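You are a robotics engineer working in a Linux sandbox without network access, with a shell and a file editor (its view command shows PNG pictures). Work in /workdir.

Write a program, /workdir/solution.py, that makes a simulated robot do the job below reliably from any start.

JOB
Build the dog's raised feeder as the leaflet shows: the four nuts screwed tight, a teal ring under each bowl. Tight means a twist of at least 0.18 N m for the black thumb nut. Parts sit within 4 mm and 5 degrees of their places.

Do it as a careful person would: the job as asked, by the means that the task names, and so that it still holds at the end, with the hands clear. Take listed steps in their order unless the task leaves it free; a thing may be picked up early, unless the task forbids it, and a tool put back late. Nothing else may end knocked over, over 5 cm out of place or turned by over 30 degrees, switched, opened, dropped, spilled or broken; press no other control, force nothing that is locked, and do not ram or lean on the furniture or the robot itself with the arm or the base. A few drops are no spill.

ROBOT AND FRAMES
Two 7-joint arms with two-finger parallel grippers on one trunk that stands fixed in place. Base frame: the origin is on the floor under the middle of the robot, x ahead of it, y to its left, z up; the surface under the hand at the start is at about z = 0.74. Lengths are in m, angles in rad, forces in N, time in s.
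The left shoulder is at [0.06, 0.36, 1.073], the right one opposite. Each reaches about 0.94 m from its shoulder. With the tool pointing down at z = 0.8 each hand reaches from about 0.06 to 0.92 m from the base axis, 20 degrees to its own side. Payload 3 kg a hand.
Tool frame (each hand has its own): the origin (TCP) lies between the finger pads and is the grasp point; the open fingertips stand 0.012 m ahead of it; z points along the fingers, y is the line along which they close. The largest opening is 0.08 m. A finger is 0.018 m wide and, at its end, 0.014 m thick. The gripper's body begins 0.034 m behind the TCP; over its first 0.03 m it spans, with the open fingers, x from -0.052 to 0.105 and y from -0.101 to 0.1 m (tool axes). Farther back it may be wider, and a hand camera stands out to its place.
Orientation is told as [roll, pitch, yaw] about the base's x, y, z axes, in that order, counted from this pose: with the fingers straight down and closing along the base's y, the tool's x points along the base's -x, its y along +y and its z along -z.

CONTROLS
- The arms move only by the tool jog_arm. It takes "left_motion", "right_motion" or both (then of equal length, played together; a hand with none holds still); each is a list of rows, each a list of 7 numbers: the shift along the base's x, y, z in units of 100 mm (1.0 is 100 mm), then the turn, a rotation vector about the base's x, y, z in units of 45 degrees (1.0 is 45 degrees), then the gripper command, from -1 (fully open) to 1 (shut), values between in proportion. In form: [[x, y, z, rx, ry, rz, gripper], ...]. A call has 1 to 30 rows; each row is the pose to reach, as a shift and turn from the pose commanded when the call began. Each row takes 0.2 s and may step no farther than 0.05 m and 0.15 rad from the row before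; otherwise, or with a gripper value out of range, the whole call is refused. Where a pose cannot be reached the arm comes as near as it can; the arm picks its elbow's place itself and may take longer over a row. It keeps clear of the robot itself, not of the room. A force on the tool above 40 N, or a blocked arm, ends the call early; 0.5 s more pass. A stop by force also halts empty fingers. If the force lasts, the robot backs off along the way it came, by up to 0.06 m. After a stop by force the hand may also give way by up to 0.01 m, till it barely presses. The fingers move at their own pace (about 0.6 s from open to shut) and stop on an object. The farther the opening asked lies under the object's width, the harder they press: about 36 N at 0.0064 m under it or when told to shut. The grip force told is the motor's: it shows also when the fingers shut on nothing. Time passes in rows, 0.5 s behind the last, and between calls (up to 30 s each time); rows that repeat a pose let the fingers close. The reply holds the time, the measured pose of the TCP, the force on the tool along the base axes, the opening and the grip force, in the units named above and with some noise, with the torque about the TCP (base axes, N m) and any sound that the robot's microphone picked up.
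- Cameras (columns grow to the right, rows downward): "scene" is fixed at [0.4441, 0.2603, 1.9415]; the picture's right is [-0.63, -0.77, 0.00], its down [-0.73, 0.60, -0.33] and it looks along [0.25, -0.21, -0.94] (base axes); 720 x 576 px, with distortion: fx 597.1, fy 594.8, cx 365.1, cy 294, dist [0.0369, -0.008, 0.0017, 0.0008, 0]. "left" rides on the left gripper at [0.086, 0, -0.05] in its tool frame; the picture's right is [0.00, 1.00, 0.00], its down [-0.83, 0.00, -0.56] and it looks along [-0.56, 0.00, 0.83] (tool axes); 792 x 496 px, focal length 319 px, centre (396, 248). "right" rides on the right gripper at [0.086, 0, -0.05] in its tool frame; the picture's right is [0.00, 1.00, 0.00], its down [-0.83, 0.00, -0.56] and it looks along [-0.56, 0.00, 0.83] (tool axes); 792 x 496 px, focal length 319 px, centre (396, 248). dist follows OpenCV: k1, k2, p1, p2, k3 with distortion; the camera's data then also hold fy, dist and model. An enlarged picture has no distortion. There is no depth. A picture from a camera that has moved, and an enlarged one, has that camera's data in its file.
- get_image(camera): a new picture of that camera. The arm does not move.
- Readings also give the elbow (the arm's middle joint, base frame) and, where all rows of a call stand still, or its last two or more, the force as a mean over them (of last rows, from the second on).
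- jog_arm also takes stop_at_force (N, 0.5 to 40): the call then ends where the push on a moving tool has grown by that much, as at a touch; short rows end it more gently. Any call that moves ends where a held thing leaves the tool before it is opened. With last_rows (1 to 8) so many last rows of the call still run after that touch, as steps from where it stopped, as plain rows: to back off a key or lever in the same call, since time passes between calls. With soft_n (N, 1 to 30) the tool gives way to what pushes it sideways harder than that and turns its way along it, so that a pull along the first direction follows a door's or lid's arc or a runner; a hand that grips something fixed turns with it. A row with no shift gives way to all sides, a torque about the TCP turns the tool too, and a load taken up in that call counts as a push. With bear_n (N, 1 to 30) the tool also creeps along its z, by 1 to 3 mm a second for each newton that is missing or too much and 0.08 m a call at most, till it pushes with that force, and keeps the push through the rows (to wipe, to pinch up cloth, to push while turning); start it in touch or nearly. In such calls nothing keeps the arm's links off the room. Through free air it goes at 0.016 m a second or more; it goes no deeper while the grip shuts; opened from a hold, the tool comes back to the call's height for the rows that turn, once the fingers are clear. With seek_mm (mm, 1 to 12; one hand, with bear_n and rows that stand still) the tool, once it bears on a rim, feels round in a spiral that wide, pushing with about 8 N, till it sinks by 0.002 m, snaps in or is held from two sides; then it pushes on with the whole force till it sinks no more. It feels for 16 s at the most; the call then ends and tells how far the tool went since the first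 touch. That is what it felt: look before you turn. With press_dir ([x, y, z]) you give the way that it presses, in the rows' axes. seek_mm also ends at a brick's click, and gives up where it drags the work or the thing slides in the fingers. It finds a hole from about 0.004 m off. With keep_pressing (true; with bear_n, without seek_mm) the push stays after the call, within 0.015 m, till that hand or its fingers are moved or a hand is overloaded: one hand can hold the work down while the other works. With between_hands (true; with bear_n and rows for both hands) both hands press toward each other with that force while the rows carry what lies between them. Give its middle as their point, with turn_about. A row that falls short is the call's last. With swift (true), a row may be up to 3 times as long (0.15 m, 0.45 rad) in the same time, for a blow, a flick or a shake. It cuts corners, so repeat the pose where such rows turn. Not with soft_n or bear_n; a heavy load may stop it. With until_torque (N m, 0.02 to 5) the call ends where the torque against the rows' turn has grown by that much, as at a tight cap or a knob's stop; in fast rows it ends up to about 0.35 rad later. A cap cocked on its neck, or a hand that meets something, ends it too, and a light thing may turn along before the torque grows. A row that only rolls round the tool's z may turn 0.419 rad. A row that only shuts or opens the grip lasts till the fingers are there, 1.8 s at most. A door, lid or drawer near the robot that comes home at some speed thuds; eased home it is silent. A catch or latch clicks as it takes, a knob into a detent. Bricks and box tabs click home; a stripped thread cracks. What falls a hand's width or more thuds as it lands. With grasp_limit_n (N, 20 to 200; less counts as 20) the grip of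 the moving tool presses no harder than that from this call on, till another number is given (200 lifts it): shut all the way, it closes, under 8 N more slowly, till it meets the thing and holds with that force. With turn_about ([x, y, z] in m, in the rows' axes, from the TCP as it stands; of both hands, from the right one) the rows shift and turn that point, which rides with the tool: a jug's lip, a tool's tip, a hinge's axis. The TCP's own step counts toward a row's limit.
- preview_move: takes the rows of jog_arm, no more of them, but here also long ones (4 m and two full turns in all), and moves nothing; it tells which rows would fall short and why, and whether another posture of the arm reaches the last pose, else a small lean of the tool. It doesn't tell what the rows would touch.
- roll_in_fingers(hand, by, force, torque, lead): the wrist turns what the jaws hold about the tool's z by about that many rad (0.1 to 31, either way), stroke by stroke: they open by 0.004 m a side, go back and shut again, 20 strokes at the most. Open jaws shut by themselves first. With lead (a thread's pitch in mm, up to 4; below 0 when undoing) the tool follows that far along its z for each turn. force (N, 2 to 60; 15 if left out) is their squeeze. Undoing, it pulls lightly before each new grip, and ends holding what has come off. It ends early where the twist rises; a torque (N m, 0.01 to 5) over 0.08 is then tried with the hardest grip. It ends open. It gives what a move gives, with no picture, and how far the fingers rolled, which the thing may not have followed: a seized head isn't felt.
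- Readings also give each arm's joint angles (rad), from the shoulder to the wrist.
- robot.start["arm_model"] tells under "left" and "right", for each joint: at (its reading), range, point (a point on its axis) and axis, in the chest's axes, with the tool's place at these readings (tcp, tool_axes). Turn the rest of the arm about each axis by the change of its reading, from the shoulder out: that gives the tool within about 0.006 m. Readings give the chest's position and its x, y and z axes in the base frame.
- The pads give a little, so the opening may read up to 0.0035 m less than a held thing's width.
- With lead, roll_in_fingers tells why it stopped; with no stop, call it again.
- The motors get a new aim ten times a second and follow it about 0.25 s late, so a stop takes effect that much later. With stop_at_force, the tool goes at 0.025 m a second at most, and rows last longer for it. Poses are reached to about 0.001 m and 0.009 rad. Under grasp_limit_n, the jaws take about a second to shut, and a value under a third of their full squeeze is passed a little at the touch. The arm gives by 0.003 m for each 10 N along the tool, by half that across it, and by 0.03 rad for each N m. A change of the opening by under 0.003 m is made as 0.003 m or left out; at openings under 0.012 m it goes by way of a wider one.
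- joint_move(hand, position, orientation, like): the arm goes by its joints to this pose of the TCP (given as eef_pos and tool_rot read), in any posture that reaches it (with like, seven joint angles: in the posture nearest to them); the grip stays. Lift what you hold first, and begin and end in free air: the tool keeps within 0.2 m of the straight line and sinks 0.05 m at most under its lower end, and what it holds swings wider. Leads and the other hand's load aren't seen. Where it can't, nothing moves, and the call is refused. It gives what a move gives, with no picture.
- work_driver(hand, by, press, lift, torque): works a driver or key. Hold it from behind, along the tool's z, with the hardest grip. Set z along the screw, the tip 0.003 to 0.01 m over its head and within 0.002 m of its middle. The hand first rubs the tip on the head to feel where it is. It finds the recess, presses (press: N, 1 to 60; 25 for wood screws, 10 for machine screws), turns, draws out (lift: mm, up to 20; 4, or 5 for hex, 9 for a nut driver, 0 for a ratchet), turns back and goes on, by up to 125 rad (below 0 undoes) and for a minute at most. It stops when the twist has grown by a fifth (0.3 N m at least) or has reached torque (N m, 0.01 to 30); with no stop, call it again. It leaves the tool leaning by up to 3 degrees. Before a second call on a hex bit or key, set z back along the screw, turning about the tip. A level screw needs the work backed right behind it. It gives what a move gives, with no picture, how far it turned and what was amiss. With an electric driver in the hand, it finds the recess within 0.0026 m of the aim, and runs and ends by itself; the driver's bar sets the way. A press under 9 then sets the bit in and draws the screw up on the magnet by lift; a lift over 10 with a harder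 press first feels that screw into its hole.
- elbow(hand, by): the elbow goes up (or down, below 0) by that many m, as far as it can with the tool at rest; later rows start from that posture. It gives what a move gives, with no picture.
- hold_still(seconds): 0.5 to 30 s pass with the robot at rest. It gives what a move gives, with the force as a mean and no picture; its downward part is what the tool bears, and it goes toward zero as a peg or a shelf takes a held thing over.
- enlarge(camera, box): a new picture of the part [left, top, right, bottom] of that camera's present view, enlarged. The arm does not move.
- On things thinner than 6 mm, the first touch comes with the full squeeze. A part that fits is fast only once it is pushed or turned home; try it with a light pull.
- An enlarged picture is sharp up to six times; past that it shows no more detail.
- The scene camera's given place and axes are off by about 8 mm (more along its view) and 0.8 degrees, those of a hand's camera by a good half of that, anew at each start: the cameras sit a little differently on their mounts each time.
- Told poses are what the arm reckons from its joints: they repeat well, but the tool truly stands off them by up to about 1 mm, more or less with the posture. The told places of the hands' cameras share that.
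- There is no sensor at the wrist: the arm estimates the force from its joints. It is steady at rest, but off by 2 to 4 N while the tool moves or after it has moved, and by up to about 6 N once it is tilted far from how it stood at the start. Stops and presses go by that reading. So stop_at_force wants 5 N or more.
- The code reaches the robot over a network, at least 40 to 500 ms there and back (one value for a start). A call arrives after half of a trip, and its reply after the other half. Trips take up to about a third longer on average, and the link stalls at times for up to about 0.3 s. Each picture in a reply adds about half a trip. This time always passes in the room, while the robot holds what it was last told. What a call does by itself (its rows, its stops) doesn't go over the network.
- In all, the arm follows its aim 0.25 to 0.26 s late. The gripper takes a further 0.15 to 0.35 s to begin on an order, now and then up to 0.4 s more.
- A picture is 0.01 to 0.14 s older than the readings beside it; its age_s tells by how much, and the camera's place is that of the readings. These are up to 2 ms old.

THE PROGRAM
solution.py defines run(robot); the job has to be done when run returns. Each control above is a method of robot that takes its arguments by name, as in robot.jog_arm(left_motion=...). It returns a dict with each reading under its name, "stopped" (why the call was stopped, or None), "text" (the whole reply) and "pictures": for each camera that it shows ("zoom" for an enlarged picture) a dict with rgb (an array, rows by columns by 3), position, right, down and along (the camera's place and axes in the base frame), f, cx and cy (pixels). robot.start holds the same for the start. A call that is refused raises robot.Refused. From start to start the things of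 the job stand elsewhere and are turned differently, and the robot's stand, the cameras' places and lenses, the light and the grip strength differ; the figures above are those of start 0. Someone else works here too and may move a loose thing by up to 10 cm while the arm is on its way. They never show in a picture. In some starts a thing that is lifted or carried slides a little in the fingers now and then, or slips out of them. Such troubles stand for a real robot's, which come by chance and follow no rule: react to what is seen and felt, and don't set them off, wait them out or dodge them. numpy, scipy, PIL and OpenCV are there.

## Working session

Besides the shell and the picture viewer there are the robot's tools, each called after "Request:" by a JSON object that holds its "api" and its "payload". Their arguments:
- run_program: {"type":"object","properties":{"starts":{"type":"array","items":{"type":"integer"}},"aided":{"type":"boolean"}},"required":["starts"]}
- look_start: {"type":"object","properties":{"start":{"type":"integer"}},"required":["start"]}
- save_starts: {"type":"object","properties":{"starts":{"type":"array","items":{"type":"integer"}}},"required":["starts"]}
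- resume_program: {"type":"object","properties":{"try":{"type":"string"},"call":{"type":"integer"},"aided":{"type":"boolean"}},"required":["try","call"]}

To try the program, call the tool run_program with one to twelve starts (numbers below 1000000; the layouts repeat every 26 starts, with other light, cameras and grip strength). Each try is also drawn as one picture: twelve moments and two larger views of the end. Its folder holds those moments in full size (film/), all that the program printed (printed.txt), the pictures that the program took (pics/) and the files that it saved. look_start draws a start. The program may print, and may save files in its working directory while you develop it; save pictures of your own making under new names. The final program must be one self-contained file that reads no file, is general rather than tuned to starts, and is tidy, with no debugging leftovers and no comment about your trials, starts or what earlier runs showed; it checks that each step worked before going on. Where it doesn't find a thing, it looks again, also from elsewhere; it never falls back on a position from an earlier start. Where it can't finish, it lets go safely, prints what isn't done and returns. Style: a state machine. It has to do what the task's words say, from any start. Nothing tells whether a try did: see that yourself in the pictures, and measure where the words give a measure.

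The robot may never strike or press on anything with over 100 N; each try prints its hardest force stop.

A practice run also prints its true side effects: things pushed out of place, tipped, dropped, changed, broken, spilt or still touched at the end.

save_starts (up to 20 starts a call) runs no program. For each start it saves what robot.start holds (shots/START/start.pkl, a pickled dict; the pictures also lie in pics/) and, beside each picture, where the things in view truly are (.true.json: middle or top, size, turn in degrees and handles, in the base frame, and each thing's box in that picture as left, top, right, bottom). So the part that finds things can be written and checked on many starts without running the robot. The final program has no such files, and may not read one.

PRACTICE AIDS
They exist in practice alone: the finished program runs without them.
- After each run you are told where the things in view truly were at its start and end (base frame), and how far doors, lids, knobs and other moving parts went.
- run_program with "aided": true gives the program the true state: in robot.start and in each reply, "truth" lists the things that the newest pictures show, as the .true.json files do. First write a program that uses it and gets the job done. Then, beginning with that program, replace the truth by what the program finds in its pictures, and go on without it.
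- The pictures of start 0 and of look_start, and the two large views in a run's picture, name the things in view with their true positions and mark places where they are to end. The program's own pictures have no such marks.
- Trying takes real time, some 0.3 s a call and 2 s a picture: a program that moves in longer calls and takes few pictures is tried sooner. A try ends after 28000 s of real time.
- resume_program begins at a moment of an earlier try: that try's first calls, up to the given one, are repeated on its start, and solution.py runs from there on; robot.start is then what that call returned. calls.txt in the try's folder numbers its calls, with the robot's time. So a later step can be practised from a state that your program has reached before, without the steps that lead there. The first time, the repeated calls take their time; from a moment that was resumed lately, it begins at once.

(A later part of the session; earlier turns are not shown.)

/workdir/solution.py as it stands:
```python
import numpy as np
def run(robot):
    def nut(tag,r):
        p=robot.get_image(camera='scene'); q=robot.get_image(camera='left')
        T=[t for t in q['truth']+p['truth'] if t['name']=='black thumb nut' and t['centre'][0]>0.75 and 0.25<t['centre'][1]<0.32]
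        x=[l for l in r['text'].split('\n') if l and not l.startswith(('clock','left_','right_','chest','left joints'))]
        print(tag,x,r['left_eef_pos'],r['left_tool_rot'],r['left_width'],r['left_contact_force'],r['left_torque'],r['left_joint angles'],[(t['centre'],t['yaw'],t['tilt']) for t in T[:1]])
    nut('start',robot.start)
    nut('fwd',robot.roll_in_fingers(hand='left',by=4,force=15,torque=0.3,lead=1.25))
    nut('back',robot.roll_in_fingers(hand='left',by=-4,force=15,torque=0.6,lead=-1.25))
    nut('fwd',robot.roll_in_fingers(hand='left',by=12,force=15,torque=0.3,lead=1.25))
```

View /workdir/dev/s1.png

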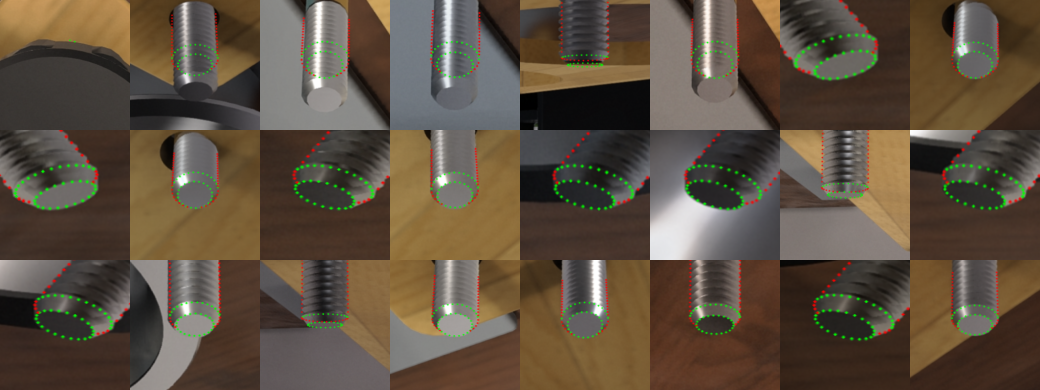

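```bash
cd /workdir/dev && ls -la . src && wc -l src/*.py && cat build.sh && cat src/a_geo.py
```

```text
.:
total 5868
drwxr-xr-x 4 agent agent    4096 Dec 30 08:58 .
drwxr-xr-x 7 agent agent    4096 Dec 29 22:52 ..
-rw-r--r-- 1 agent agent    2738 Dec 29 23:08 ba.py
-rwxr-xr-x 1 agent agent     358 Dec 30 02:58 build.sh
-rw-r--r-- 1 agent agent    1650 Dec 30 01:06 col.py
-rw-r--r-- 1 agent agent    3107 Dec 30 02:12 core.py
-rw-r--r-- 1 agent agent    1601 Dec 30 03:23 ctx.py
-rw-r--r-- 1 agent agent    2195 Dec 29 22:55 e1.py
-rw-r--r-- 1 agent agent    1288 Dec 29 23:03 e2.py
-rw-r--r-- 1 agent agent    2537 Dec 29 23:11 e3.py
-rw-r--r-- 1 agent agent    1322 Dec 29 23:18 e4.py
-rw-r--r-- 1 agent agent    1588 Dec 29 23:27 e5.py
-rw-r--r-- 1 agent agent    2521 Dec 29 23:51 e6.py
-rw-r--r-- 1 agent agent    2115 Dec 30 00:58 e7.py
-rw-r--r-- 1 agent agent    1390 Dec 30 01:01 e8.py
-rw-r--r-- 1 agent agent    2308 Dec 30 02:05 e9.py
-rw-r--r-- 1 agent agent     344 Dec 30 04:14 ed.py
-rw-r--r-- 1 agent agent    3943 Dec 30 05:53 fake.py
-rw-r--r-- 1 agent agent    1335 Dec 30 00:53 fing.pkl
-rw-r--r-- 1 agent agent    4312 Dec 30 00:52 fing.py
-rw-r--r-- 1 agent agent    1239 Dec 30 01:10 fing2.pkl
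-rw-r--r-- 1 agent agent    2482 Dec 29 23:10 geo.py
-rw-r--r-- 1 agent agent     876 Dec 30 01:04 grip.py
-rw-r--r-- 1 agent agent    3087 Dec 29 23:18 lib0.py
-rw-r--r-- 1 agent agent     394 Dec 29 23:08 load.py
-rw-r--r-- 1 agent agent    1366 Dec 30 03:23 odd.py
-rw-r--r-- 1 agent agent  501091 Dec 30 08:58 s1.png
-rw-r--r-- 1 agent agent 1193651 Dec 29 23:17 s2.png
-rw-r--r-- 1 agent agent 4098081 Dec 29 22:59 s3.png
-rw-r--r-- 1 agent agent     772 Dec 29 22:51 sheet.py
drwxr-xr-x 2 agent agent    4096 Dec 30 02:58 src
drwxr-xr-x 2 agent agent    4096 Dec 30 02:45 src_old
-rw-r--r-- 1 agent agent     294 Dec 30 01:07 t_cal.py
-rw-r--r-- 1 agent agent    1213 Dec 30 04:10 t_close.py
-rw-r--r-- 1 agent agent    1066 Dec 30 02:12 t_col.py
-rw-r--r-- 1 agent agent    1021 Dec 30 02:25 t_dbg.py
-rw-r--r-- 1 agent agent    3913 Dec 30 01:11 t_dims.py
-rw-r--r-- 1 agent agent    1254 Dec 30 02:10 t_far.py
-rw-r--r-- 1 agent agent    1876 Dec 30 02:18 t_find.py
-rw-r--r-- 1 agent agent    2867 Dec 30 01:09 t_fing.py
-rw-r--r-- 1 agent agent     984 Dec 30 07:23 t_fr.py
-rw-r--r-- 1 agent agent     922 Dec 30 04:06 t_hold.py
-rw-r--r-- 1 agent agent     984 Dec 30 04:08 t_hold2.py
-rw-r--r-- 1 agent agent    1158 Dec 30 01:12 t_nut.py
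-rw-r--r-- 1 agent agent     707 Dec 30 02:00 t_plan.py
-rw-r--r-- 1 agent agent     738 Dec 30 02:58 t_rec.py
-rw-r--r-- 1 agent agent    1884 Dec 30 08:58 t_rod.py
-rw-r--r-- 1 agent agent    1096 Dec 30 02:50 t_seq.py
-rw-r--r-- 1 agent agent    1307 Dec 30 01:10 t_shape.py
-rw-r--r-- 1 agent agent    1629 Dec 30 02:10 t_wrist.py
-rw-r--r-- 1 agent agent     249 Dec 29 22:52 truth.py
-rw-r--r-- 1 agent agent    5020 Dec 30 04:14 z_dev.py

src:
total 96
drwxr-xr-x 2 agent agent  4096 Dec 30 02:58 .
drwxr-xr-x 4 agent agent  4096 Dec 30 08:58 ..
-rw-r--r-- 1 agent agent  1941 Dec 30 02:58 a_geo.py
-rw-r--r-- 1 agent agent 14486 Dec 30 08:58 b_vision.py
-rw-r--r-- 1 agent agent 14652 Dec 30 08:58 c_parts.py
-rw-r--r-- 1 agent agent 16409 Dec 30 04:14 d_plan.py
-rw-r--r-- 1 agent agent  4318 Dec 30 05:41 d_scan.py
-rw-r--r-- 1 agent agent  6234 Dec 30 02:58 e_rig.py
-rw-r--r-- 1 agent agent 15388 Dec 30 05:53 f_job.py
   76 src/a_geo.py
  270 src/b_vision.py
  297 src/c_parts.py
  334 src/d_plan.py
   89 src/d_scan.py
  132 src/e_rig.py
  336 src/f_job.py
 1534 total
#!/bin/bash
# build.sh final | dev | skip
cd /workdir
cat dev/src/*.py > solution.py
case $1 in
 dev) sed 's/^SKIP_SCREW = True/SKIP_SCREW = False/' dev/z_dev.py >> solution.py;;
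 skip) cat dev/z_dev.py >> solution.py;;
esac
python -m pyflakes solution.py 2>/dev/null; python -c "import ast;ast.parse(open('/workdir/solution.py').read())"; wc -l solution.py
"""Builds the dog's raised feeder: legs, top, nuts, rings and bowls."""
import copy
import functools
import itertools
from dataclasses import dataclass, field, replace
from enum import Enum, auto

import cv2
import numpy as np
from numpy.linalg import inv, norm
from scipy.spatial.transform import Rotation

MM = 0.001
DEG = np.pi / 180
X, Y, Z = np.eye(3)
HANDS = ("left", "right")


# ---------------------------------------------------------------- poses (4 x 4)

def frame(place=(0, 0, 0), axes=np.eye(3)):
    """A pose, or a stack of poses if the arguments are stacks."""
    place, axes = np.asarray(place, float), np.asarray(axes, float)
    pose = np.zeros(np.broadcast_shapes(place.shape[:-1], axes.shape[:-2]) + (4, 4))
    pose[..., :3, :3], pose[..., :3, 3], pose[..., 3, 3] = axes, place, 1
    return pose


def turn(axis, angle=1.0):
    return frame(axes=Rotation.from_rotvec(np.multiply.outer(angle, axis)).as_matrix())


def carry(pose, points):
    """Points of a pose's own frame, in the frame that the pose is given in."""
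    return points @ pose[..., :3, :3].swapaxes(-1, -2) + pose[..., None, :3, 3]


def at(pose):
    return pose[..., :3, 3]


def shifted(pose, by):
    return frame(by) @ pose


def turn_between(a, b):
    return Rotation.from_matrix(b[:3, :3] @ a[:3, :3].T).as_rotvec()


def heading(pose):
    return np.arctan2(pose[..., 1, 0], pose[..., 0, 0])


def lean(pose):
    """Angle between a pose's z and the vertical."""
    return np.arccos(np.clip(pose[..., 2, 2], -1, 1))


def wrapped(angle):
    return (angle + np.pi) % (2 * np.pi) - np.pi


def flat(poses):
    return np.reshape(poses, (-1, 4, 4))


def unit(vectors):
    return vectors / (norm(vectors, axis=-1, keepdims=True) + 1e-12)


def grid(*axes):
    return np.stack(np.meshgrid(*axes, indexing="ij"), -1).reshape(-1, len(axes))


def span(low, high, step):
    return np.linspace(low, high, int(round((high - low) / step)) + 1)
```

```bash
cd /workdir/dev && cat src/b_vision.py
```

```text
# ---------------------------------------------------------------- shapes

class Shape:
    """The edges of a rigid thing. Each edge point knows the two faces that meet there."""

    def __init__(self, colour=None, marks=((0, 0, 0),), spacing=2 * MM, doubt=0.25 * MM):
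        self.colour, self.marks, self.spacing, self.doubt = colour, np.array(marks, float), spacing, doubt
        self.edges = np.zeros((0, 4, 3))
        self.barrels, self.lids = [], []

    def add(self, points, tangents, face, other_face):
        rows = np.stack(np.broadcast_arrays(points, tangents, face, other_face), 1)
        self.edges = np.concatenate([self.edges, rows])
        return self

    def line(self, a, b, face, other_face):
        count = int(norm(b - a) / self.spacing) + 1
        steps = (np.arange(count)[:, None] + 0.5) / count
        return self.add(a + (b - a) * steps, unit(b - a), face, other_face)

    def rim(self, radius, z, side, up, middle=(0, 0)):
        """A circular edge; side is 1 round a barrel, -1 round an opening, 0 round a dark hole."""
        count = max(int(2 * np.pi * radius / self.spacing), 16)
        angles = np.linspace(0, 2 * np.pi, count, endpoint=False)[:, None]
        out = np.cos(angles) * X + np.sin(angles) * Y
        return self.add([*middle, z] + radius * out, np.cross(Z, out), side * out if side else up * Z, up * Z)

    def barrel(self, radius, low, high, middle=(0, 0)):
        """The two side outlines of a cylinder, which move with the eye."""
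        count = int((high - low) / self.spacing) + 1
        self.barrels += [(*middle, z, radius) for z in np.linspace(low, high, count + 2)[1:-1]]
        return self

    def lid(self, inner, outer, z, middle=(0, 0)):
        """A flat ring that hides the edges behind it."""
        self.lids.append((np.array([*middle, z]), inner, outer))
        return self

    def slab(self, half, low, high, corner=10 * MM):
        for out, along in ((X, Y), (-X, Y), (Y, X), (-Y, X)):
            middle, reach = out * [*half, 0], along * (along[:2] @ half - corner)
            for z, up in ((low, -Z), (high, Z)):
                self.line(middle - reach + z * Z, middle + reach + z * Z, out, up)
        return self

    def around(self, point, radius):
        """The piece of the shape that lies within a level distance of a point."""
        piece = copy.copy(self)
        piece.edges = self.edges[norm((self.edges[:, 0] - point)[:, :2], axis=1) < radius]
        return piece

    def outline(self, eyes, stride=1):
        """For each eye: points, tangents, outward directions (zero on creases), visibility."""
        points, tangents, *faces = self.edges[::stride].transpose(1, 0, 2)
        sight = eyes[:, None] - points
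        first, second = ((sight * face).sum(-1) > 0 for face in faces)
        columns = [np.broadcast_to(points, sight.shape), np.broadcast_to(tangents, sight.shape),
                   (first ^ second)[..., None] * (faces[0] + faces[1]), first | second]
        for side in (-1, 1) if self.barrels else ():
            barrels = np.array(self.barrels[::stride])
            level = (eyes[:, None] - barrels[:, :3]) * [1, 1, 0]
            cos = barrels[:, 3:] / np.maximum(norm(level, axis=-1, keepdims=True), barrels[:, 3:])
            out = cos * unit(level) + side * np.sqrt(1 - cos ** 2) * np.cross(Z, unit(level))
            more = barrels[:, :3] + barrels[:, 3:] * out, 0 * out + Z, out, cos[..., 0] < 1
            columns = [np.concatenate(pair, 1) for pair in zip(columns, more)]
        points, seen = columns[0], columns[3]
        sight = eyes[:, None] - points
        for middle, inner, outer in self.lids:
            share = (middle[2] - points[..., 2]) / (sight[..., 2] + 1e-9)
            radius = norm(points + share[..., None] * sight - middle, axis=-1)
            seen &= ~((share > 1e-4) & (share < 1) & (radius > inner) & (radius < outer))
        return columns


# One finger, from the middle of its pad: the edges that its camera sees, and the room it takes.
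FINGER_EDGES = MM * np.array([
    [(8.82, 1.0, 10.03), (8.91, 13.0, 10.21)], [(8.71, 9.48, 9.7), (8.68, 9.46, -5.2)],
    [(8.91, 14.17, 8.4), (8.77, 14.39, -5.4)], [(8.8, 8.01, -5.54), (-8.8, 8.02, -5.59)],
    [(8.57, 8.12, -5.45), (10.01, 18.49, -22.99)], [(9.02, 15.49, -5.17), (9.75, 24.06, -19.43)],
    [(-8.69, 7.73, -5.67), (-10.55, 15.98, -18.76)], [(-8.75, 0.0, -5.04), (-8.91, 8.0, -5.18)]])
FINGER_BLOCKS = MM * np.array([
    [(x, y, z) for x in (-10, 10) for y, z in corners] for corners in (
        ((-1, 11), (15, 11), (-1, -6), (16, -6)),
        ((7, -5), (16, -5), (16, -22), (27, -22)),
        ((12, -19), (28, -19), (12, -40), (30, -40)))])


def both_fingers(points, width):
    return [(points + width / 2 * Y) * [1, side, 1] for side in (-1, 1)]


def finger_shape(width):
    shape = Shape(spacing=0.8 * MM, doubt=0)
    for a, b in np.concatenate(both_fingers(FINGER_EDGES, width)):
        shape.line(a, b, X, X)
    return shape


# ---------------------------------------------------------------- pictures

MOUNT = frame((0.086, 0, -0.05), np.c_[Y, -X, Z]) @ turn(X, -np.arctan2(0.5632, 0.8263))

# The tests that a material passes: weights of red, blue, brightness, colourfulness and 1.
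COLOURS = {"white": [(0, 0, 1, -1.5, 0.3)], "black": [(0, 0, 0, -3, 0.45), (0, 0, -1.2, 0, 0.15)],
           "bamboo": [(-2, -2, 0, 0, -0.24)], "teal": [(-1, 0, 0, 0, -0.3)], "grey": [(0, 0, 0, -2.5, 0.35)]}


class View:
    """A hand camera's picture, with the camera's true pose and a map of what is hidden."""

    def __init__(self, picture, mount=MOUNT, cast=(0, 0)):
        axes = np.c_[picture["right"], picture["down"], picture["along"]]
        self.tool = frame(picture["position"], Rotation.from_matrix(axes).as_matrix()) @ inv(MOUNT)
        self.eye = self.tool @ mount
        self.focal, self.centre = picture["f"], np.array([picture["cx"], picture["cy"]]) - 0.5
        self.rgb = cv2.GaussianBlur(picture["rgb"].astype(np.float32), (0, 0), 0.7) + 10
        self.log = np.log(self.rgb)
        self.size, self.cast, self.maps = np.array(self.rgb.shape[1::-1]), cast, {}
        self.floor = np.zeros(self.log.shape[:2], np.float32)

    def copy(self):
        return copy.copy(self)

    def project(self, points):
        local = (points - at(self.eye)) @ self.eye[:3, :3]
        return self.focal * local[..., :2] / np.maximum(local[..., 2:], MM) + self.centre

    def hide(self, points, height=np.inf, windows=()):
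        """Marks the hull of these points, but for its windows, as hiding all below the height."""
        if ((points - at(self.eye)) @ self.eye[:3, 2]).min() > MM:
            mask = 0 * self.floor
            for loop, value in [(points, min(height, 9))] + [(window, 0) for window in windows]:
                hull = cv2.convexHull(np.clip(self.project(loop), -30000, 30000).astype(np.int32))
                cv2.fillConvexPoly(mask, hull, value)
            self.floor = np.maximum(self.floor, mask)

    def shows(self, points):
        return sample(self.floor, self.project(points), 9) < points[..., 2]

    def tint(self):
        return self.log[..., [0, 2]] - self.log[..., 1:2] - np.float32(self.cast)

    def likeness(self, colour, pixels):
        if colour not in self.maps:
            tint, light = cv2.GaussianBlur(self.tint(), (0, 0), 0.7), self.log.mean(2)
            cues = np.dstack([tint, light - light.mean(), norm(tint, axis=2), 0 * light + 1])
            self.maps[colour] = cues @ np.float32(COLOURS[colour]).T
        return sample(self.maps[colour], pixels)

    def trace(self, shape, poses, stride=1):
        """The outline at each pose: points, pixels, outward normals, which are silhouette, seen."""
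        eyes = carry(inv(poses), at(self.eye)[None])[:, 0]
        points, tangents, outward, seen = shape.outline(eyes, stride)
        place = carry(poses, points)
        pixels = self.project(place)
        along, out = (self.project(carry(poses, points + 0.1 * MM * way)) - pixels
                      for way in (tangents, outward))
        normals = unit(along[..., ::-1] * [1, -1])
        normals *= np.where((normals * out).sum(-1) < 0, -1, 1)[..., None]
        return place, pixels, normals, outward.any(-1), seen & self.shows(place)


def sample(image, pixels, outside=None):
    spots = np.clip(pixels, -9, 9999).reshape(-1, 2).astype(np.float32)
    padded = np.pad(spots, ((0, 1024 - len(spots) % 1024), (0, 0))).reshape(-1, 1024, 2)
    border = cv2.BORDER_REPLICATE if outside is None else cv2.BORDER_CONSTANT
    values = cv2.remap(image, padded, None, cv2.INTER_LINEAR, borderMode=border, borderValue=outside or 0)
    return values.reshape(-1, *image.shape[2:])[:len(spots)].reshape(pixels.shape[:-1] + image.shape[2:])


def contrast(view, colour, inside, outside, silhouette):
    """The change across an edge; it counts against a silhouette if it goes the wrong way."""
    change = norm(sample(view.log, inside) - sample(view.log, outside), axis=-1)
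    if colour is None:
        return change
    inner, outer = view.likeness(colour, inside), view.likeness(colour, outside)
    drop = np.minimum((inner - outer).max(-1), 2 * inner.min(-1) + 0.4)
    return np.where(silhouette, np.clip(drop, -0.1, 2 * change), change)


def match(shape, poses, views, gap, stride=1):
    """How well (up to 1) the pictures show the shape at each pose, give or take the gap.
    A picture counts the more, the larger it shows the thing."""
    total, count, points = np.zeros((3, len(poses)))
    for view in views:
        pixels, size = view.project(at(poses)), norm(shape.edges[:, 0], axis=1).max()
        scale = view.focal / norm(at(poses) - at(view.eye), axis=1)
        shown = np.flatnonzero((abs(pixels - view.size / 2) < view.size / 2 + 2 * size * scale[:, None]).all(1))
        for some in np.array_split(shown, len(shown) // 1000 + 1):
            place, pixels, normals, silhouette, seen = view.trace(shape, poses[some], stride)
            width = view.focal * gap / norm(place - at(view.eye), axis=-1, keepdims=True)
            step = normals * np.maximum(width, 2)
            change = contrast(view, shape.colour, pixels - step, pixels + step, silhouette)
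            weight = seen * np.where(silhouette | ~silhouette.any(1, keepdims=True), 1, 0.3)
            total[some] += scale[some] ** 2 * (weight * np.tanh(change / 0.3)).sum(1)
            count[some] += scale[some] ** 2 * weight.sum(1)
            points[some] += weight.sum(1)
    return total / (count + 1e-9) * np.minimum(points / (0.25 * len(shape.edges) / stride), 1)


def find_edges(view, shape, pose, reach):
    """For each outline point in view: the offset (px) of the nearest clear edge, and its weight."""
    traced = view.trace(shape, pose[None])
    place, pixels, normals, silhouette = (column[traced[-1]] for column in traced[:-1])
    scale = view.focal / ((place - at(view.eye)) @ view.eye[:3, 2])
    step = np.maximum(reach * scale, 2.5) / 10
    ticks = np.arange(-11, 12)
    line = pixels[:, None] + (normals * step[:, None])[:, None] * ticks[:, None]
    half = (normals * np.maximum(step, 0.7)[:, None])[:, None]
    aside = normals[:, None, ::-1] * [1, -1] * np.clip(0.4 * MM * scale, 0.7, 3)[:, None, None]
    pairs = [(line + k * aside - half, line + k * aside + half) for k in (-1, 0, 1)]
    strength = np.mean([contrast(view, shape.colour, *pair, silhouette[:, None]) for pair in pairs], 0)
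    slope = norm(sum(sample(view.rgb, a) - sample(view.rgb, b) for a, b in pairs), axis=-1)
    before, here, after = slope[:, :-2], slope[:, 1:-1], slope[:, 2:]
    merit = np.tanh(strength[:, 1:-1] / 0.15) * (here >= np.maximum(before, after))
    best = np.arange(len(place)), (merit * np.exp(-(ticks[1:-1] / 12) ** 2)).argmax(1)
    bend = np.minimum(before[best] - 2 * here[best] + after[best], -1e-6)
    offset = (best[1] - 10 + np.clip((before[best] - after[best]) / (2 * bend), -1, 1)) * step
    weight = np.clip(2.5 * merit[best] - 0.5, 0, 1)
    return place, normals, offset, weight, 10 * step, scale


def fit(shape, pose, views, freedom, reaches, pivot=None):
    """Moves the shape onto the edges in the pictures. Freedom says how far it may be expected to
    shift along and turn about the pivot's axes. Returns the pose and the share of its outline found."""
    pivot = frame(at(pose)) if pivot is None else pivot
    ways = np.kron(np.eye(2), pivot[:3, :3]) * freedom
    moved, found = np.zeros(6), 0.0
    for reach in reaches:
        rows = []
        for view in views:
            place, normals, offset, weight, width, scale = find_edges(view, shape, pose, reach)
            pushes = ways[:3].T[:, None] + np.cross(ways[3:].T[:, None], place - at(pivot))
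            slope = ((view.project(place + 1e-3 * pushes) - view.project(place)) * normals).sum(-1)
            worth = weight / max(4, len(place) / 12)
            rows.append(np.c_[1e3 * slope.T, offset, weight, worth, width, shape.doubt * scale])
        rows = np.concatenate(rows)
        if len(rows) < 12:
            return pose, 0.0
        slope, (offset, weight, worth, width, doubt) = rows[:, :6], rows[:, 6:].T
        change = np.zeros(6)
        for looseness in (0.6, 0.4, 0.3, 0.2, 0.2):
            trust = worth / ((looseness * width) ** 2 + doubt ** 2 + (offset - slope @ change) ** 2)
            change = np.linalg.solve(slope.T @ (slope * trust[:, None]) + np.eye(6),
                                     slope.T @ (trust * offset) - moved)
        moved += change
        found = np.mean(weight * (abs(offset - slope @ change) < 0.35 * width + doubt))
        twist = ways @ change
        step = frame(at(pivot) + twist[:3]) @ turn(twist[3:]) @ frame(-at(pivot))
        pose, pivot = step @ pose, step @ pivot
    return pose, found


def find_mount(views, width, mount=None):
    """Where a hand's camera truly sits, from how it sees its own fingers."""
    shape, tool = finger_shape(width), views[0].tool
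    for view in views:
        view.eye = tool @ MOUNT
    if mount is None:
        shifts = grid(span(-11, 11, 1), span(-11, 11, 1), span(-18, 18, 1.5)) * MM
        poses = tool @ frame(shifts @ MOUNT[:3, :3].T)
        pose = poses[match(shape, poses, views, 0.7 * MM, 4).argmax()]
    else:
        pose = tool @ MOUNT @ inv(mount)
    eye = tool @ MOUNT
    pose, found = fit(shape, pose, views, [8 * MM] * 3 + [0.5 * DEG] * 3,
                      MM * np.array([1.5, 1, 0.6, 0.4, 0.25, 0.25]))
    return inv(pose) @ eye, found
```

```bash
cd /workdir/dev && cat src/c_parts.py
```

```text
# ---------------------------------------------------------------- the parts

TABLE, BOARD = 0.740, 0.748
BASE_TOP, PLATE_TOP, ROD_TIP = 0.7606, 0.8406, 0.859
RODS = [(-0.07, 0.16), (0.07, 0.16), (-0.07, -0.16), (0.07, -0.16)]
HOLES = [(0, 0.078), (0, -0.078)]
HALF = np.array([0.09, 0.18])
ROD_TIPS = np.array([(*rod, ROD_TIP - BASE_TOP) for rod in RODS])
RISERS = np.array([(-0.126, 0.048, 0.014), (0.126, 0.048, 0.014)])


def tube(shape, outer, inner, low, high):
    for z, up in ((low, -1), (high, 1)):
        shape.rim(outer, z, 1, up).lid(inner, outer, z)
    return shape.barrel(outer, low, high)


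def leg_shape():
    shape = tube(Shape("white"), 14.05 * MM, 0, -34.3 * MM, 34.3 * MM)
    return shape.rim(4.5 * MM, 35 * MM, 0, 1).rim(4.5 * MM, -35 * MM, 0, -1)


def nut_shape():
    shape = Shape("black", spacing=1.5 * MM)
    shape.rim(13.3 * MM, 9.8 * MM, 1, 1).lid(0, 13.3 * MM, 9.8 * MM).barrel(14.1 * MM, -4.3 * MM, 9 * MM)
    shape.rim(14 * MM, -4.3 * MM, 1, -1).lid(0, 14 * MM, -4.3 * MM)
    shape.rim(8.9 * MM, -9.8 * MM, 1, -1).barrel(8.9 * MM, -9.8 * MM, -4.3 * MM)
    return shape.rim(4.1 * MM, 10 * MM, 0, 1).rim(4.1 * MM, -10 * MM, 0, -1)


def ring_shape():
    shape = Shape("teal", [0.063 * way for way in (X, Y, -X, -Y)], 6 * MM)
    tube(shape, 69.9 * MM, 59 * MM, 5.6 * MM, 7.1 * MM)
    shape.rim(61.7 * MM, -7.3 * MM, 1, -1).lid(59 * MM, 61.7 * MM, -7.3 * MM)
    return shape.rim(59 * MM, 7.1 * MM, -1, 1).rim(59 * MM, -7.3 * MM, -1, -1)


def bowl_shape():
    shape = Shape("grey", [0.062 * way + 0.024 * Z for way in (X, Y, -X, -Y)], 5 * MM)
    return shape.rim(67.2 * MM, 23.8 * MM, 0, 1).rim(56 * MM, 23.8 * MM, 0, 1)


def base_shape():
    marks = [(x, 0.8 * y, 0) for x, y in RODS] + [(*hole, 0) for hole in HOLES]
    return Shape("bamboo", marks, 5 * MM).slab(HALF, -16.7 * MM, 0)


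def plate_shape():
    shape = Shape("bamboo", [(0, 0, 0)] + [(x, 0.85 * y, 0) for x, y in RODS], 5 * MM)
    shape.slab(HALF - 0.2 * MM, -9.8 * MM, 0)
    for hole in HOLES:
        shape.rim(63.7 * MM, 0, -1, 1, hole).rim(63.7 * MM, -9.8 * MM, -1, -1, hole)
        shape.lid(63.7 * MM, 90 * MM, 0, hole)
    for rod in RODS:
        shape.rim(4.65 * MM, 0, 0, 1, rod)
    return shape


def rod_shape():
    """The end of a rod, from its tip."""
    shape = Shape(spacing=0.8 * MM).barrel(3.9 * MM, -12 * MM, -1.5 * MM).lid(0, 2.9 * MM, 0)
    return shape.rim(2.9 * MM, 0, 0, 1).rim(3.9 * MM, -1.2 * MM, 1, 1)


def board_shape(half, rows):
    marks = grid([-0.9, 0, 0.9], rows, [0]) * [*half, 0]
    return Shape("grey", marks, 8 * MM).slab(np.array(half), -8 * MM, 0, 5 * MM)


def drum(radius, low, high):
    angles = span(0, 330, 30) * DEG
    return np.array([(radius * np.cos(a), radius * np.sin(a), z) for a in angles for z in (low, high)])


def block(half, thickness):
    return grid([-half[0], half[0]], [-half[1], half[1]], [-thickness, 0])


def standing(height, yaws=(0,)):
    return frame(height * Z) @ turn(Z, np.array(yaws) * DEG)


def lying(yaws):
    return standing(13.5 * MM, yaws) @ turn(Y, 90 * DEG)


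def grips(place, tilts, slope=0.0, flips=(0,)):
    """Ways to hold a part, each with a cost: poses of the tool in the part's frame."""
    start = frame(place) @ turn(X, -slope)
    return [((tilt / 30) ** 2, start @ turn(Z, flip * DEG) @ turn(Y, tilt * DEG) @ DOWN)
            for tilt in sorted(tilts, key=abs) for flip in flips]


@dataclass(eq=False)
class Kind:
    name: str
    count: int
    shape: Shape
    body: np.ndarray      # corners of a hull round it
    stances: np.ndarray   # the poses in which it can rest on level ground at the origin
    step: float           # of the search grid
    sure: float           # the match that counts as found
    windows: list = ()    # drums that one can see through
    seats: list = ()      # where it belongs, in the base's frame
    twins: np.ndarray = None  # the turns that leave it looking the same
    grips: list = ()
    width: float = 0.0    # between the shut jaws
    opening: float = 0.0  # of the jaws to take it and to let it go
    drop: float = 0.0     # it is let go this far above its seat

    @property
    def radius(self):
        return self.body[:, 0].max()

    @property
    def slab(self):
        return len(self.body) == 8

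    @property
    def small(self):
        return self.radius < 0.02


DOWN = frame(axes=np.diag([-1, 1, -1]))
SPINS = turn(Z, span(0, 350, 10) * DEG)
PARTS_HALF, BOWLS_HALF = (0.185, 0.145), (0.155, 0.155)

PARTS_BOARD = Kind("parts board", 1, board_shape(PARTS_HALF, [-0.9, -0.6]), block(PARTS_HALF, 8 * MM),
                   standing(8 * MM, span(-15, 15, 3)), 10 * MM, 0.4)
BOWL_BOARD = Kind("bowl board", 1, board_shape(BOWLS_HALF, [-0.9, 0, 0.9]), block(BOWLS_HALF, 8 * MM),
                  standing(8 * MM, span(-45, 41, 4)), 10 * MM, 0.4)
BASE = Kind("base", 1, base_shape(), block(HALF, 17 * MM), standing(BASE_TOP - TABLE, span(-24, 24, 3)),
            7 * MM, 0.5)
PLATE = Kind("top", 1, plate_shape(), block(HALF, 10 * MM), standing(24 * MM, span(-87, 90, 3)), 7 * MM, 0.55,
             windows=[drum(63 * MM, -10 * MM, 0) + (*hole, 0) for hole in HOLES],
             seats=[(0, 0, 0.08)], twins=SPINS[::18], grips=grips(-4 * MM * Z, [0]),
             width=0.0277, opening=0.056, drop=1 * MM)
LEG = Kind("leg", 4, leg_shape(), drum(14 * MM, -35 * MM, 35 * MM),
           np.r_[standing(35 * MM), lying(span(0, 165, 15))], 4 * MM, 0.5,
           seats=[(*rod, 0.035) for rod in RODS], twins=np.r_[SPINS, turn(Y, np.pi) @ SPINS],
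           grips=grips(24 * MM * Z, span(-90, 90, 5)), width=0.0266, opening=0.042, drop=8 * MM)
NUT = Kind("nut", 4, nut_shape(), drum(14 * MM, -10 * MM, 10 * MM),
           np.r_[standing(10 * MM), standing(10 * MM) @ DOWN, lying(span(0, 330, 30))], 3 * MM, 0.5,
           seats=[(*rod, 0.0975) for rod in RODS], twins=SPINS,
           grips=grips(2.5 * MM * Z, span(-180, 175, 5)), width=0.0268, opening=0.042, drop=1 * MM)
RING = Kind("ring", 2, ring_shape(), drum(70 * MM, -7 * MM, 7 * MM), standing(8 * MM), 4 * MM, 0.5,
            windows=[drum(58 * MM, -7 * MM, 7 * MM)],
            seats=[(*hole, 0.0752) for hole in HOLES], twins=SPINS,
            grips=grips((0, 0.0645, 0.0125), span(-30, 30, 10), flips=(0, 180)),
            width=0.0098, opening=0.036, drop=7 * MM)
BOWL = Kind("bowl", 2, bowl_shape(), np.r_[drum(68 * MM, 22 * MM, 24 * MM), drum(46 * MM, -24 * MM, 0)],
            standing(24.5 * MM), 3 * MM, 0.55, seats=[(*hole, 0.0615) for hole in HOLES], twins=SPINS,
            grips=grips((0, 0.054, 0.0105), span(-20, 20, 10), 12.6 * DEG, (0, 180)),
            width=0.004, opening=0.042, drop=28 * MM)
FAINT = 0.25  # the match that counts for the top over the base, which has the same colour
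ORDER = (LEG, PLATE, NUT, RING, BOWL)
ROD = rod_shape()


def colour_at(kind, views, spots):
    """Above zero where the pictures have the thing's colour; NaN where none shows the spot."""
    total, seen = 0, 0
    for view in views:
        shown = view.shows(spots)
        total = total + shown * np.tanh(view.likeness(kind.shape.colour, view.project(spots)).min(-1))
        seen = seen + shown
    return np.where(seen > 0, total / np.maximum(seen, 1), np.nan)


def promising(kind, views, places, stance):
    """The places where the pictures have the thing's colour on its body and less of it around."""
    colour = functools.partial(colour_at, kind, views)
    marks, misses = carry(stance, kind.shape.marks), np.zeros(len(places))
    for mark in marks:
        value = colour(places + mark)
        misses += np.where(np.isnan(value), 0.4, value < 0)
        places, misses = (values[misses <= len(marks) / 3] for values in (places, misses))
    limit = 4000 if stance[2, 2] > 0.9 else 600
    if len(marks) == 1 and len(places) > limit:
        around = np.nan_to_num([colour(places + marks[0] + way) for way in drum(24 * MM, 0, 0)[::4]])
        places = places[np.argsort(around.mean(0) - colour(places + marks[0]))[:limit]]
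    return frame(places) @ stance


def evidence(kind, poses, views, gap, stride=1):
    """The match of the outline at each pose, and for a leg or nut also that of the dark hole."""
    outline = match(kind.shape, poses, views, gap, stride)
    if not kind.small:
        return outline
    total, count = np.zeros((2, len(poses)))
    for view, end in itertools.product(views, (kind.body[0, 2], kind.body[1, 2])):
        spots = carry(poses, np.r_[[end * Z], drum(7 * MM, end, end)[::4]])
        sight = at(view.eye) - spots[:, 0]
        facing = np.sign(end) * (unit(sight) * poses[:, :3, 2]).sum(1) > 0.5
        weight = facing * view.shows(spots).all(1) * (view.focal / norm(sight, axis=1)) ** 2
        light = sample(view.log, view.project(spots)).mean(-1)
        total += weight * np.tanh(np.maximum(light[:, 1:].min(1) - light[:, 0], 0) / 0.25)
        count += weight
    return np.where(count > 0, 0.65 * outline + 0.35 * total / (count + 1e-9), 0.85 * outline)


def settle(kind, pose, views, firm=False):
    """The fitted pose of a thing that rests near the given one, and how well it matches.
    Firm says that its height and lean are known well."""
    level = firm or kind.slab and kind is not PLATE
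    tilt = 0.3 * DEG if level else 3 * DEG
    freedom = [10 * MM, 10 * MM, (0.5 if firm else 2 if level else 6) * MM, tilt, tilt, 8 * DEG]
    reaches = [4, 3, 2, 1.2, 0.8] if kind.small else [9, 7, 5, 3, 2, 1, 1]
    pose, found = fit(kind.shape, pose, views, freedom, MM * np.array(reaches))
    return pose, evidence(kind, pose[None], views, 1.5 * MM)[0] * (0.7 + 0.3 * found)


def cover(views, kind, pose):
    """Tells the views what a thing hides."""
    corners = carry(pose, kind.body)
    for view, face in itertools.product(views, (0, 1) if kind.windows else (0,)):
        view.hide(corners, corners[:, 2].max() - 1.2 * MM, [carry(pose, window[face::2]) for window in kind.windows])


def search(kind, views, places, count, sure):
    """Up to a count of things that rest on the ground at these places: their poses and matches."""
    poses = np.concatenate([promising(kind, views, places, stance) for stance in kind.stances])
    if len(poses) > 1500:
        rough = evidence(kind, poses, views, kind.step, len(kind.shape.edges) // 30 | 1)
        poses = poses[np.argsort(-rough)[:1500]]
    scores, found = evidence(kind, poses, views, 0.7 * kind.step, 3), []
    for _ in range(count + 3):
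        if len(found) == count or not (scores > 0.2).any():
            break
        here, fits = norm(at(poses) - at(poses[scores.argmax()]), axis=1) < max(kind.radius, 40 * MM), []
        while len(fits) < 4 and (scores[here] > 0.6 * max([0.3] + [score for _, score in fits])).any():
            best = poses[(scores * here).argmax()]
            fits.append(settle(kind, best, views))
            scores[(norm(at(poses) - at(best), axis=1) < 2.5 * kind.step) & (poses[:, :3, 2] @ best[:3, 2] > 0.5)] = 0
        pose, score = max(fits, key=lambda item: item[1])
        scores[norm(at(poses) - at(pose), axis=1) < 1.7 * kind.radius] = 0
        if score > sure:
            found.append((pose, score))
            cover(views, kind, pose)
            near = (norm(at(poses) - at(pose), axis=1) < 0.12) & (scores > 0) & (len(found) < count)
            scores[near] = evidence(kind, poses[near], views, 0.7 * kind.step, 3)
    return found


def find_hold(kind, hold, views, margin):
    """Where a part truly sits in the fingers. It may have slid straight down; that it has moved
    otherwise between the pads is believed if this fits better by the margin."""
    tool, tilt = views[0].tool, (0.5 if kind.small else 2) * DEG
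    side, fits = (0.7 if kind.small else 3) * MM, []
    drops = span(0, 12, 1) * MM
    slides = grid(span(-9, 9, 3) * MM, [0], span(-6, 12, 3) * MM, span(-24, 24, 6) * DEG)
    for poses, sizes, freedom, pivot in (
            (shifted(tool @ hold, -drops[:, None] * Z), drops,
             [side, side, 2 * MM, tilt, tilt, tilt], frame(at(tool))),
            (tool @ frame(slides[:, :3]) @ turn(Y, slides[:, 3]) @ hold, norm(slides * [1, 1, 1, 0.05], axis=1),
             [3 * MM, MM, 3 * MM, tilt, 4 * DEG, tilt], tool)):
        best = poses[(match(kind.shape, poses, views, 1.5 * MM, 3) - 8 * sizes).argmax()]
        fits.append(fit(kind.shape, best, views, freedom, MM * np.array([3, 2, 1.2, 0.8, 0.5]), pivot))
    pose, found = fits[bool(fits[1][1] > fits[0][1] + margin)]
    return inv(tool) @ pose if found > 0.35 else hold


def find_rod(tip, views):
    """Where the tip of a rod is seen near a point; that point if it is not seen."""
    poses = frame(tip + grid(*[span(-7, 7, 0.7)] * 2, [0]) * MM)
    best = poses[match(ROD, poses, views, 0.6 * MM).argmax()]
    pose, found = fit(ROD, best, views, [2 * MM, 2 * MM, 0.2 * MM, 0, 0, 0], MM * np.array([1, 0.6, 0.4]))
    return at(pose) if found > 0.5 else tip


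def find_slab(slab, views, spot):
    """The level pose of the base or the top, most exact near a spot; None if it is not seen."""
    freedom = [5 * MM, 5 * MM, 0.5 * MM, 0.1 * DEG, 0.1 * DEG, 1.5 * DEG]
    if sum(view.trace(slab.kind.shape, slab.pose[None])[-1].sum() for view in views) < 30:
        return slab.pose
    pose, found = fit(slab.kind.shape, slab.pose, views, freedom, MM * np.array([7, 5, 3, 2]))
    piece = slab.kind.shape.around(carry(inv(pose), spot[None]), 0.11)
    pose, near = fit(piece, pose, views, freedom[:5] + [0.3 * DEG], MM * np.array([5, 3, 2, 1, 0.7]), frame(spot))
    return frame((*at(pose)[:2], at(slab.pose)[2])) @ turn(Z, heading(pose)) if max(found, near) > 0.36 else None


def find_seated(kind, seat, views):
    """Whether the pictures show a part in this seat, and not just cocked over it."""
    shifts = MM * grid(*[span(-6, 6, 2)] * 2, [0, -3.5, -7] if kind is NUT else [0])
    poses, tilt = shifted(seat, shifts), DEG if kind.small else 4 * DEG
    if kind is RING:
        cocked = turn(SPINS[::3, :3, 0] * 5.8 * DEG)
        poses = np.r_[poses, flat(shifted(seat @ cocked, (shifts[::2] + 6 * MM * Z)[:, None]))]
    best = poses[match(kind.shape, poses, views, 1.5 * MM, 3).argmax()]
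    freedom = [2 * MM, 2 * MM, MM if kind.small else 3 * MM, tilt, tilt, DEG]
    pose, _ = fit(kind.shape, best, views, freedom, MM * np.array([4, 3, 2, 1.2, 0.8]))
    off = at(pose) - at(seat)
    placed = norm(off[:2]) < 9 * MM and (kind.small or off[2] < 4 * MM and lean(pose) < 3.5 * DEG)
    coloured = kind is not BOWL or (colour_at(kind, views, carry(pose, kind.shape.marks)) < 0).sum() < 2
    return placed and coloured and match(kind.shape, pose[None], views, 1.5 * MM)[0] > (FAINT if kind is PLATE else 0.5)
```

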